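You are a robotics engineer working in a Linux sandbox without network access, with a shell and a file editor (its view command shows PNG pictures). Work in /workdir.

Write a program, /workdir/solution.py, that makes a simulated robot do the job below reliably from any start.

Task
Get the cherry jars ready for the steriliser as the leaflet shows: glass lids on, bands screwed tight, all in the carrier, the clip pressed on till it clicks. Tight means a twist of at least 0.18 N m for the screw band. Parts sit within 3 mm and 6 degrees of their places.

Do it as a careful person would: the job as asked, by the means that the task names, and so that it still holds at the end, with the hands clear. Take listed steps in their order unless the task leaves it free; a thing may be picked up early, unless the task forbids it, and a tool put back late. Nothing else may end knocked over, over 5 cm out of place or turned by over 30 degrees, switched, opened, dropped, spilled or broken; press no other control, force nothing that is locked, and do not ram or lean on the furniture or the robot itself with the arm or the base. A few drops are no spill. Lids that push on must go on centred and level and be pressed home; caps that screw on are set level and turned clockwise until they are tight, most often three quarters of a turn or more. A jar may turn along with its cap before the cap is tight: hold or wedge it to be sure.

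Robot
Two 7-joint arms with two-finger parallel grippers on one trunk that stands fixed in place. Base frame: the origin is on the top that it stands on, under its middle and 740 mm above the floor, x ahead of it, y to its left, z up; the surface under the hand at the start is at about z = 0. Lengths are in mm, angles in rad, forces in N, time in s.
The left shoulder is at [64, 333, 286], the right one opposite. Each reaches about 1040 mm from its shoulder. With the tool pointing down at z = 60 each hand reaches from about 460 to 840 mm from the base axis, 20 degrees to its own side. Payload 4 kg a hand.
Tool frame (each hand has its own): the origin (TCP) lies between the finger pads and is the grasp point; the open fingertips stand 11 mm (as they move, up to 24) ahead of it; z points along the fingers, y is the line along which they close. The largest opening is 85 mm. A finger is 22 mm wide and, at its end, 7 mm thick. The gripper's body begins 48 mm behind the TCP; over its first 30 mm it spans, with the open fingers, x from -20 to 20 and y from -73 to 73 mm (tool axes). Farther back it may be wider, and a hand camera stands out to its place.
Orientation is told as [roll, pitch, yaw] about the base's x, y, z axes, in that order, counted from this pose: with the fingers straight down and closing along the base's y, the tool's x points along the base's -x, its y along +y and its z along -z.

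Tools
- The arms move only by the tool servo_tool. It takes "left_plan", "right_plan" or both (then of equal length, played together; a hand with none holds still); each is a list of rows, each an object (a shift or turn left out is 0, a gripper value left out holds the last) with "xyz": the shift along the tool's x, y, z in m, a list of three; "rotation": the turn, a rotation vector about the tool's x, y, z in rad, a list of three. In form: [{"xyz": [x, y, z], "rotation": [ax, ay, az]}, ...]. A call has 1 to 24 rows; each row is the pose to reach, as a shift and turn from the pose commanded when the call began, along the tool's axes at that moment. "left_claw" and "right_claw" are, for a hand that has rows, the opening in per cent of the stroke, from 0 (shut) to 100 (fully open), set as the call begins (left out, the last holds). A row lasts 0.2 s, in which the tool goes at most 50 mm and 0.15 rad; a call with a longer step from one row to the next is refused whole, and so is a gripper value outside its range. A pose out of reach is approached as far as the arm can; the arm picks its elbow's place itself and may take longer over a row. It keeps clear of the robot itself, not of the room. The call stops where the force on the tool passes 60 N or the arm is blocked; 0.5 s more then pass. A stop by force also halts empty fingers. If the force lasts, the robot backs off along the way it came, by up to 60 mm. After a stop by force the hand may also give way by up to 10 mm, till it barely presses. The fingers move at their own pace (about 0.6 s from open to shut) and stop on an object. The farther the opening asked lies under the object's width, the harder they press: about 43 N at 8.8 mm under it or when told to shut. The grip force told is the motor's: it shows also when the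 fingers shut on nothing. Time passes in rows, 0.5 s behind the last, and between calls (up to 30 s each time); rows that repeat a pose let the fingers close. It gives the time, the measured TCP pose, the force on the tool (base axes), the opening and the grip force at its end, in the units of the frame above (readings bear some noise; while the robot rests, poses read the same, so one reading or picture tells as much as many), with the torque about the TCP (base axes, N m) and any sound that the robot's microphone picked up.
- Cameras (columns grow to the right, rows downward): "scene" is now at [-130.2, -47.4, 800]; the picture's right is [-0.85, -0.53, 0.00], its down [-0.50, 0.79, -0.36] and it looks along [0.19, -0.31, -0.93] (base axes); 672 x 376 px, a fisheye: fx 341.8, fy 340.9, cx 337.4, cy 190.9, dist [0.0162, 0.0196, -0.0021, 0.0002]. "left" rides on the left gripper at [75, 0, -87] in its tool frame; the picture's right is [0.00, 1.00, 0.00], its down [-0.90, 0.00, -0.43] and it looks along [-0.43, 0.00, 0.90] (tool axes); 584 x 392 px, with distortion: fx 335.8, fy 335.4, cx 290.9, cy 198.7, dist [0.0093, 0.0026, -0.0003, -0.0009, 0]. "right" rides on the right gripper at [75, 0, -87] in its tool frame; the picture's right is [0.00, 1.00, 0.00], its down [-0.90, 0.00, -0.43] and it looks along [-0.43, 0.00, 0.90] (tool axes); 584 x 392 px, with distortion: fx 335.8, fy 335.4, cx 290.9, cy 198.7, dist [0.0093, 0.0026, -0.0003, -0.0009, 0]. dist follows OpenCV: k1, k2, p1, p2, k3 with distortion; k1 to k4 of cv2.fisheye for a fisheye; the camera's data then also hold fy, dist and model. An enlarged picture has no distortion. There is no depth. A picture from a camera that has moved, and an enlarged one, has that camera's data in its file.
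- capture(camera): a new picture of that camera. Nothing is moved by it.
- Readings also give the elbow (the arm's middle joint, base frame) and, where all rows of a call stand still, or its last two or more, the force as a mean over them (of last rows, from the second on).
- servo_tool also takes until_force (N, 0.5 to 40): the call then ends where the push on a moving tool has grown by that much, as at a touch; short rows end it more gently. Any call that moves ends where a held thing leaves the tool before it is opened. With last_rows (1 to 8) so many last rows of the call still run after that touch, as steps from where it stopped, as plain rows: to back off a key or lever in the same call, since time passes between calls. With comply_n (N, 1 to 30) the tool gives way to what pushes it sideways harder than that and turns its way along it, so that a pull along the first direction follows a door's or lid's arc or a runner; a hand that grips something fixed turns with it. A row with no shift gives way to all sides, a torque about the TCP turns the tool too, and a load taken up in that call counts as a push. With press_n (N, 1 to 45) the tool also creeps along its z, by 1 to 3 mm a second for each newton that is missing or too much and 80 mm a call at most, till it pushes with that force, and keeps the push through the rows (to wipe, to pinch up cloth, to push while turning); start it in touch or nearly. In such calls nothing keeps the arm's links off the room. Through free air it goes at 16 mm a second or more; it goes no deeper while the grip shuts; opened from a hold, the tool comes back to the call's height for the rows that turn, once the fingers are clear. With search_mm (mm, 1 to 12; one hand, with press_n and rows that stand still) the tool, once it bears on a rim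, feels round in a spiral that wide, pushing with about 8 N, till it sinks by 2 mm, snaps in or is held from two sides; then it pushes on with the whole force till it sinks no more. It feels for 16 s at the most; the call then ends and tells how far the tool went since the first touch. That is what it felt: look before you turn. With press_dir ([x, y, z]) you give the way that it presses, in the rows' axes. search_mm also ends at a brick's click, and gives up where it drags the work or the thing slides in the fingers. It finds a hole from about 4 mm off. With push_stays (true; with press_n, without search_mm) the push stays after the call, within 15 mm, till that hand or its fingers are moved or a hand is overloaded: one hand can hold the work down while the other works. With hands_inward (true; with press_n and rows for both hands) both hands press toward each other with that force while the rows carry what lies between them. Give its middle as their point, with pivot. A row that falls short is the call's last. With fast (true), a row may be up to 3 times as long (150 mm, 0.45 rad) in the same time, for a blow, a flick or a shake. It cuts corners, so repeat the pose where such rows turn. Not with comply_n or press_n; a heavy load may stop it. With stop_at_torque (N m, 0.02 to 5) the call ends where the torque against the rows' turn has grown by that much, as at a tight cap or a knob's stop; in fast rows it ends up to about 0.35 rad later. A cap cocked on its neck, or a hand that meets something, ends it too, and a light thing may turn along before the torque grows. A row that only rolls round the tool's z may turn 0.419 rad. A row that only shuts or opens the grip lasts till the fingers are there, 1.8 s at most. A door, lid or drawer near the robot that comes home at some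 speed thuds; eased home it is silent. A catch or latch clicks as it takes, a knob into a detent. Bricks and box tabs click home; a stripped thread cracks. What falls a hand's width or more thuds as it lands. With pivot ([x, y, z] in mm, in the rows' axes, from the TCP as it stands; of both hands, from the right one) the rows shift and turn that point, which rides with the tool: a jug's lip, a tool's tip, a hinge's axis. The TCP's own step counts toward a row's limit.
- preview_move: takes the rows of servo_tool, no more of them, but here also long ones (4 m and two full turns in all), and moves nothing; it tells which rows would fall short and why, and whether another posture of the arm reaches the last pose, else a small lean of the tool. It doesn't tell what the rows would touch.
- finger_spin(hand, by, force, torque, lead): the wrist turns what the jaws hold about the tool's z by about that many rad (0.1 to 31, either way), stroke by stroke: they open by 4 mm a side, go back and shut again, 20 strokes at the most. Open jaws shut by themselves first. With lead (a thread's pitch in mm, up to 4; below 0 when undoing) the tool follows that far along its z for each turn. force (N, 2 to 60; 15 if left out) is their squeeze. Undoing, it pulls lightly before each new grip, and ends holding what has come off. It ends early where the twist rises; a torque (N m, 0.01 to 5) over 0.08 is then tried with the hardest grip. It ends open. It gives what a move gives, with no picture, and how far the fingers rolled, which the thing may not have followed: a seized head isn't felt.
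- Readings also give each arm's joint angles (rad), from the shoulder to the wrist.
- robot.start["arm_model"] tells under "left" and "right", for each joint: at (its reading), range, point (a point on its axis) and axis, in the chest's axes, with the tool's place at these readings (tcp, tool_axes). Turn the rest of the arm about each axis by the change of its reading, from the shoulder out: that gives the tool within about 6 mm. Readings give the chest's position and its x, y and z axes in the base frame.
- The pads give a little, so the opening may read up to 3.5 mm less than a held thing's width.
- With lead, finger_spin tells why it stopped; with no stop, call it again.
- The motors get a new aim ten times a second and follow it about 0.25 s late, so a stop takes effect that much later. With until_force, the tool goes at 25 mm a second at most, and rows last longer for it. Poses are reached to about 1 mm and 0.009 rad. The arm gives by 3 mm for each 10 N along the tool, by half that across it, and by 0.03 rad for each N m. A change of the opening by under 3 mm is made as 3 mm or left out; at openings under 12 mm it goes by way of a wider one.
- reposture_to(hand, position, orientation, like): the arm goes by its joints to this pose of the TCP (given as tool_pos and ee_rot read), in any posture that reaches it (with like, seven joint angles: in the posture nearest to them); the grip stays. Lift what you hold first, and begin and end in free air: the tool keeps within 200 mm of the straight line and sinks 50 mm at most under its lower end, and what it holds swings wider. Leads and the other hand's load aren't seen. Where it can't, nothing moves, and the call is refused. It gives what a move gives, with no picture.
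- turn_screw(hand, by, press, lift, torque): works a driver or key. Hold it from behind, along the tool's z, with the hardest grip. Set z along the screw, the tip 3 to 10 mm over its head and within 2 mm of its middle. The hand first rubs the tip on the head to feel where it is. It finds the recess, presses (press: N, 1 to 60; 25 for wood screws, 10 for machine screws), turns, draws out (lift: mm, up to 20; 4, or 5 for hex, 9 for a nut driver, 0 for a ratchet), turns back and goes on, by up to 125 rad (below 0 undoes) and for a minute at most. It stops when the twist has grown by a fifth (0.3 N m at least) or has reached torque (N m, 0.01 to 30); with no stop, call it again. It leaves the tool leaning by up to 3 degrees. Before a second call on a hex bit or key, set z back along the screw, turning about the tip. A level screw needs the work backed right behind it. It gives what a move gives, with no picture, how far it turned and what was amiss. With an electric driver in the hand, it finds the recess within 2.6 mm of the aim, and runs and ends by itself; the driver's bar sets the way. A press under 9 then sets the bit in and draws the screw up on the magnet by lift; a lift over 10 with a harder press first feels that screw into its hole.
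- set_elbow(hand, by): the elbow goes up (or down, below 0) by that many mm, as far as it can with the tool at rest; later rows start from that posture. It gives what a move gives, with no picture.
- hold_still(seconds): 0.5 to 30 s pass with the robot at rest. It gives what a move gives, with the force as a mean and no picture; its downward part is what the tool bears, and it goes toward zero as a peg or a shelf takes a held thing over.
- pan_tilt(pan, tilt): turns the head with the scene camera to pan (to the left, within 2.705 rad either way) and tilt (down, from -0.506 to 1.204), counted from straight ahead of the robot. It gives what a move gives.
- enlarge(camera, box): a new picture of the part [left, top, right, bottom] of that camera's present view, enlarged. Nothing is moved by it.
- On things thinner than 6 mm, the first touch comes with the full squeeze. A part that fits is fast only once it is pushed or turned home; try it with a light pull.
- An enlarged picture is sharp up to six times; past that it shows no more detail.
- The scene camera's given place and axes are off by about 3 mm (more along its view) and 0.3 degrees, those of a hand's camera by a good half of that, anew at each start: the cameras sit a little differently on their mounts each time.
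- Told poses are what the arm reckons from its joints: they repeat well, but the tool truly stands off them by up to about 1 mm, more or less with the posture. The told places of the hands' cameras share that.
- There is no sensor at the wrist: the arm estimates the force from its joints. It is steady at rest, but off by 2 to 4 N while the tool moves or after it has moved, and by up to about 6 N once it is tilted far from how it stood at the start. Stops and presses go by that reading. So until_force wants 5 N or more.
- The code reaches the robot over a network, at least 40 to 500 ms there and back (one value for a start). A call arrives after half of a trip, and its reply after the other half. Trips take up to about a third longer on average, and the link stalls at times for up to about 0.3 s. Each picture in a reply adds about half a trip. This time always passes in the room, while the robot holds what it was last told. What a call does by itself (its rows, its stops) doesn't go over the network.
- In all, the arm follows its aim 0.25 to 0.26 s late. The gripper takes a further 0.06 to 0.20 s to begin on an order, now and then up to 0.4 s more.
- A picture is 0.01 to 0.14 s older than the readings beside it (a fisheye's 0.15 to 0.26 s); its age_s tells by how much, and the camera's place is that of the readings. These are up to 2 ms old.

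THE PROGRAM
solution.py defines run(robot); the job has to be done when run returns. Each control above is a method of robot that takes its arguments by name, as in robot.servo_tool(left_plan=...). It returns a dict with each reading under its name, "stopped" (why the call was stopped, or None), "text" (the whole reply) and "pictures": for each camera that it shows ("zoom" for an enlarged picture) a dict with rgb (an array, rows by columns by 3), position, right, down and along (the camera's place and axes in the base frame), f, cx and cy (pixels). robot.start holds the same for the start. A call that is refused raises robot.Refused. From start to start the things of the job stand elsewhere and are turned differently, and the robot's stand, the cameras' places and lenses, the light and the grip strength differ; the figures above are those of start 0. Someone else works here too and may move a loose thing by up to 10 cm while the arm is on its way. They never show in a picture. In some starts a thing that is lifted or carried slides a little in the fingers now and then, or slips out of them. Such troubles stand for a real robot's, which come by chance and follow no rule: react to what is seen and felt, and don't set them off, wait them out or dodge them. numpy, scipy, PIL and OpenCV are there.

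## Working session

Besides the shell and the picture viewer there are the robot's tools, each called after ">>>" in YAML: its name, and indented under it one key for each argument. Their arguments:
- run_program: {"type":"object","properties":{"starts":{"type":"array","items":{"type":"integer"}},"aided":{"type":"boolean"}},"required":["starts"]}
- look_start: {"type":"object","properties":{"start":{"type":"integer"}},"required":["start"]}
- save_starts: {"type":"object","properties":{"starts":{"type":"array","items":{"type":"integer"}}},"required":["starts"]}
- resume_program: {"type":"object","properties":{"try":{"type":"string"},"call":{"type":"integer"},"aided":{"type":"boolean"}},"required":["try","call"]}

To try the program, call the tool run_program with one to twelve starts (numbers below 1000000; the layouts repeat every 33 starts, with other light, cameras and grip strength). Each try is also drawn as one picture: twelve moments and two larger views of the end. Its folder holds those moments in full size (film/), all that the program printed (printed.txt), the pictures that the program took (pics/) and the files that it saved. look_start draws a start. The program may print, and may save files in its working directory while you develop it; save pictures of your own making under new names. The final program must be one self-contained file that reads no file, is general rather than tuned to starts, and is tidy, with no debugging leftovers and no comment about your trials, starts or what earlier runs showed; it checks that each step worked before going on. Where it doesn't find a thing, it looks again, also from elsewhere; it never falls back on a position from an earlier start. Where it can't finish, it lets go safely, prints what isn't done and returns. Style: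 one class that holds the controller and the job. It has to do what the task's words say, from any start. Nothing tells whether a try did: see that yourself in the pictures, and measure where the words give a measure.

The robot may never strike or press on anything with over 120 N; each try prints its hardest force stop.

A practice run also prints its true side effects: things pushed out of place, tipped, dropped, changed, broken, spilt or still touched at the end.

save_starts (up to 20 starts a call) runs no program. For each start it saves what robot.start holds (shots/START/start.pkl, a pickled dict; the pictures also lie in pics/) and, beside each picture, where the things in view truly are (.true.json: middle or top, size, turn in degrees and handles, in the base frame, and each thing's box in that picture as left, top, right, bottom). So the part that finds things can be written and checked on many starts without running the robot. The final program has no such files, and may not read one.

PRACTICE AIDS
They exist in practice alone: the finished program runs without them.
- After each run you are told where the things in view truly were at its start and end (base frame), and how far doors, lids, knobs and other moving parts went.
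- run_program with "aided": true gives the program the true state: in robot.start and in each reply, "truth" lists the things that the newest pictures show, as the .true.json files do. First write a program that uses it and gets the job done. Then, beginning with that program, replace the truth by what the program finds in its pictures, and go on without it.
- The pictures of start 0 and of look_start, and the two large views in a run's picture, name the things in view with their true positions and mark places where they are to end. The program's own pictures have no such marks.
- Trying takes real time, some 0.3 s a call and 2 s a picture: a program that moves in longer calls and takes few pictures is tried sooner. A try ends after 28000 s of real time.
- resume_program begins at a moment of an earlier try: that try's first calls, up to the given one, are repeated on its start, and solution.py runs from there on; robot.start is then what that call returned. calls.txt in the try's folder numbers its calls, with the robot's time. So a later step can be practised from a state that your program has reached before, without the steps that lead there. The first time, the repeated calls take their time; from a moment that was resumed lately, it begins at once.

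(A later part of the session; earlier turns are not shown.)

View /workdir/dev/t.jpg

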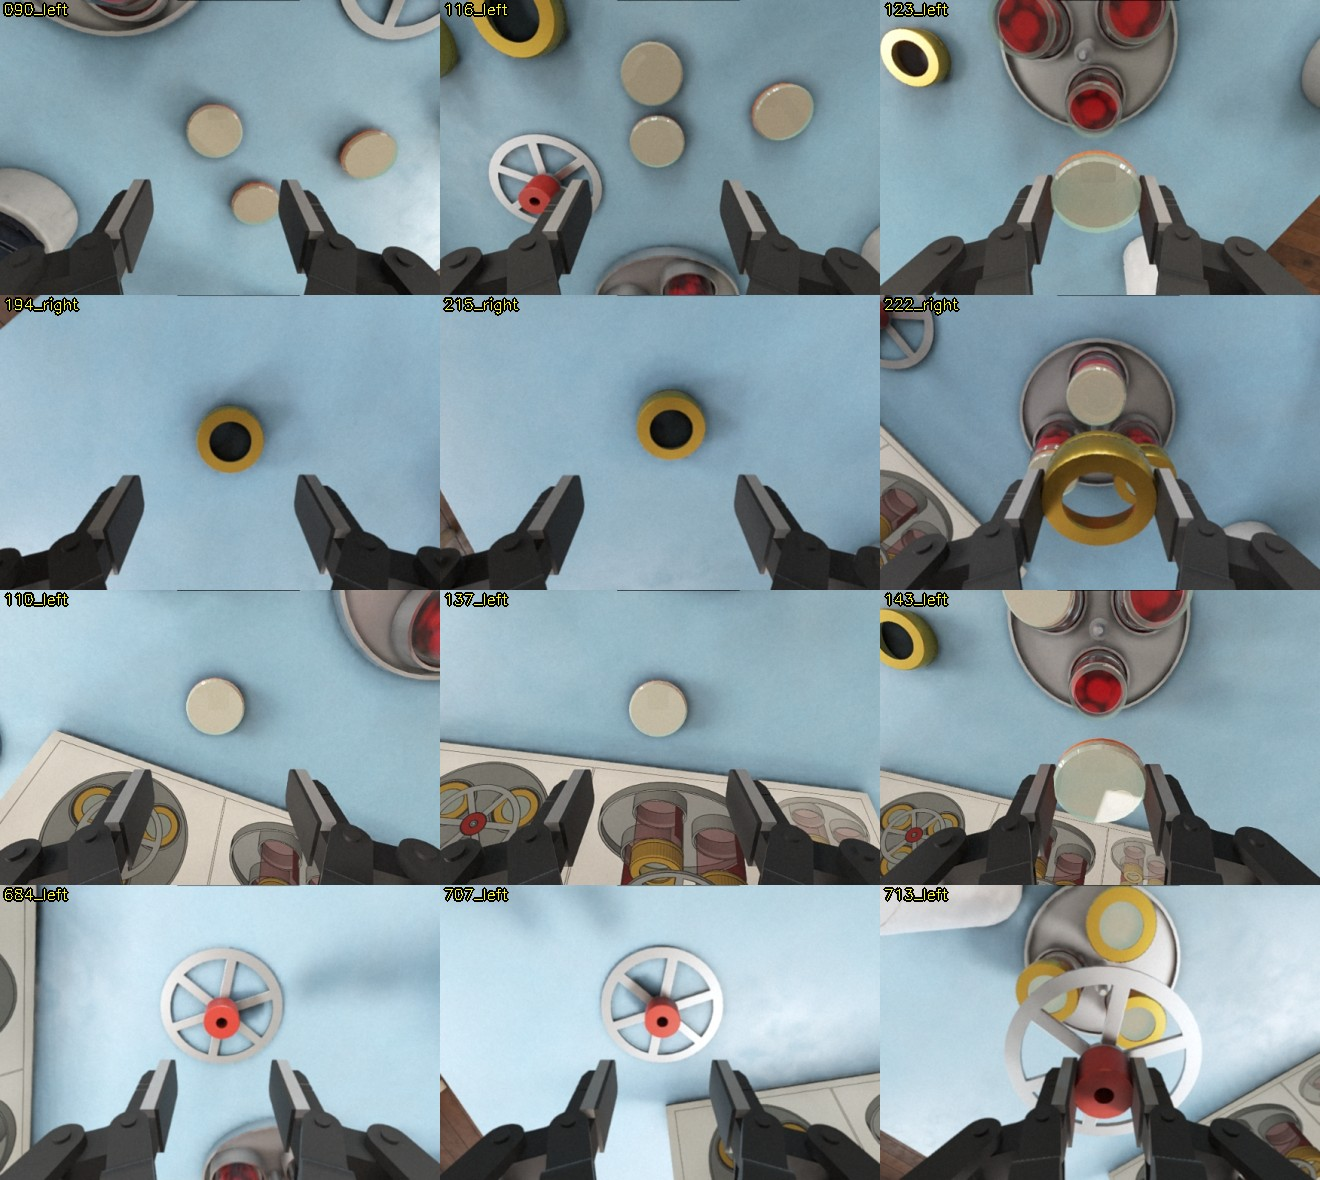

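View /workdir/runs/047_start424/film.png

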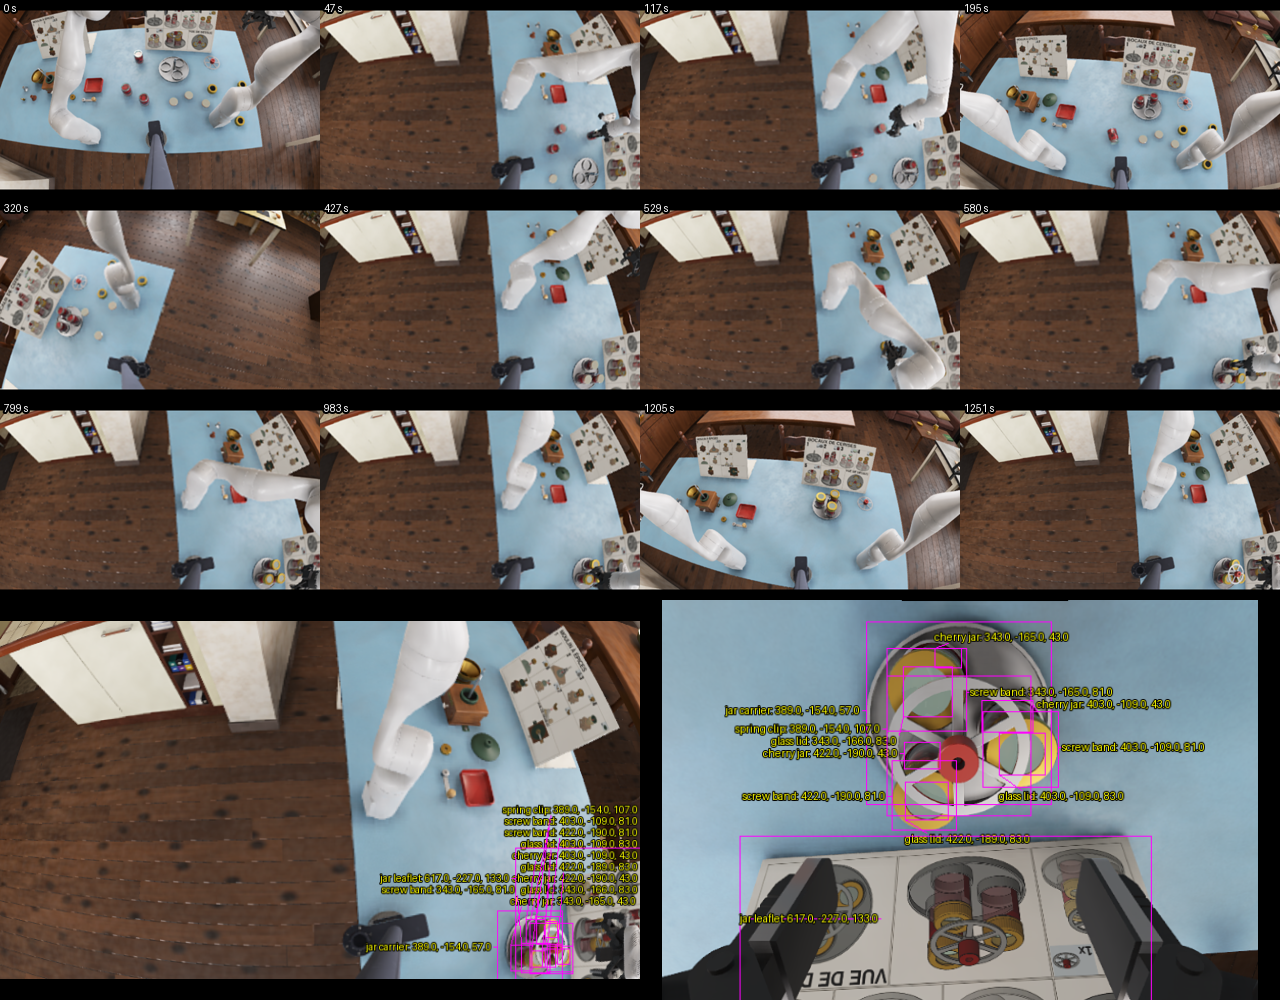

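```bash
cd /workdir && md5sum solution.py runs/047_start428/solution.py && python -c "import ast;ast.parse(open('solution.py').read());print('parses')" && grep -nE "open\(|truth|pickle|imwrite|np\.load|print\(" solution.py
```

```text
42a7b6fc6a3938cff7bcb5ddb6ced374  solution.py
42a7b6fc6a3938cff7bcb5ddb6ced374  runs/047_start428/solution.py
parses
1181:            print(f"Not finished: {trouble}. Left to do: {', '.join(undone)}.")
```

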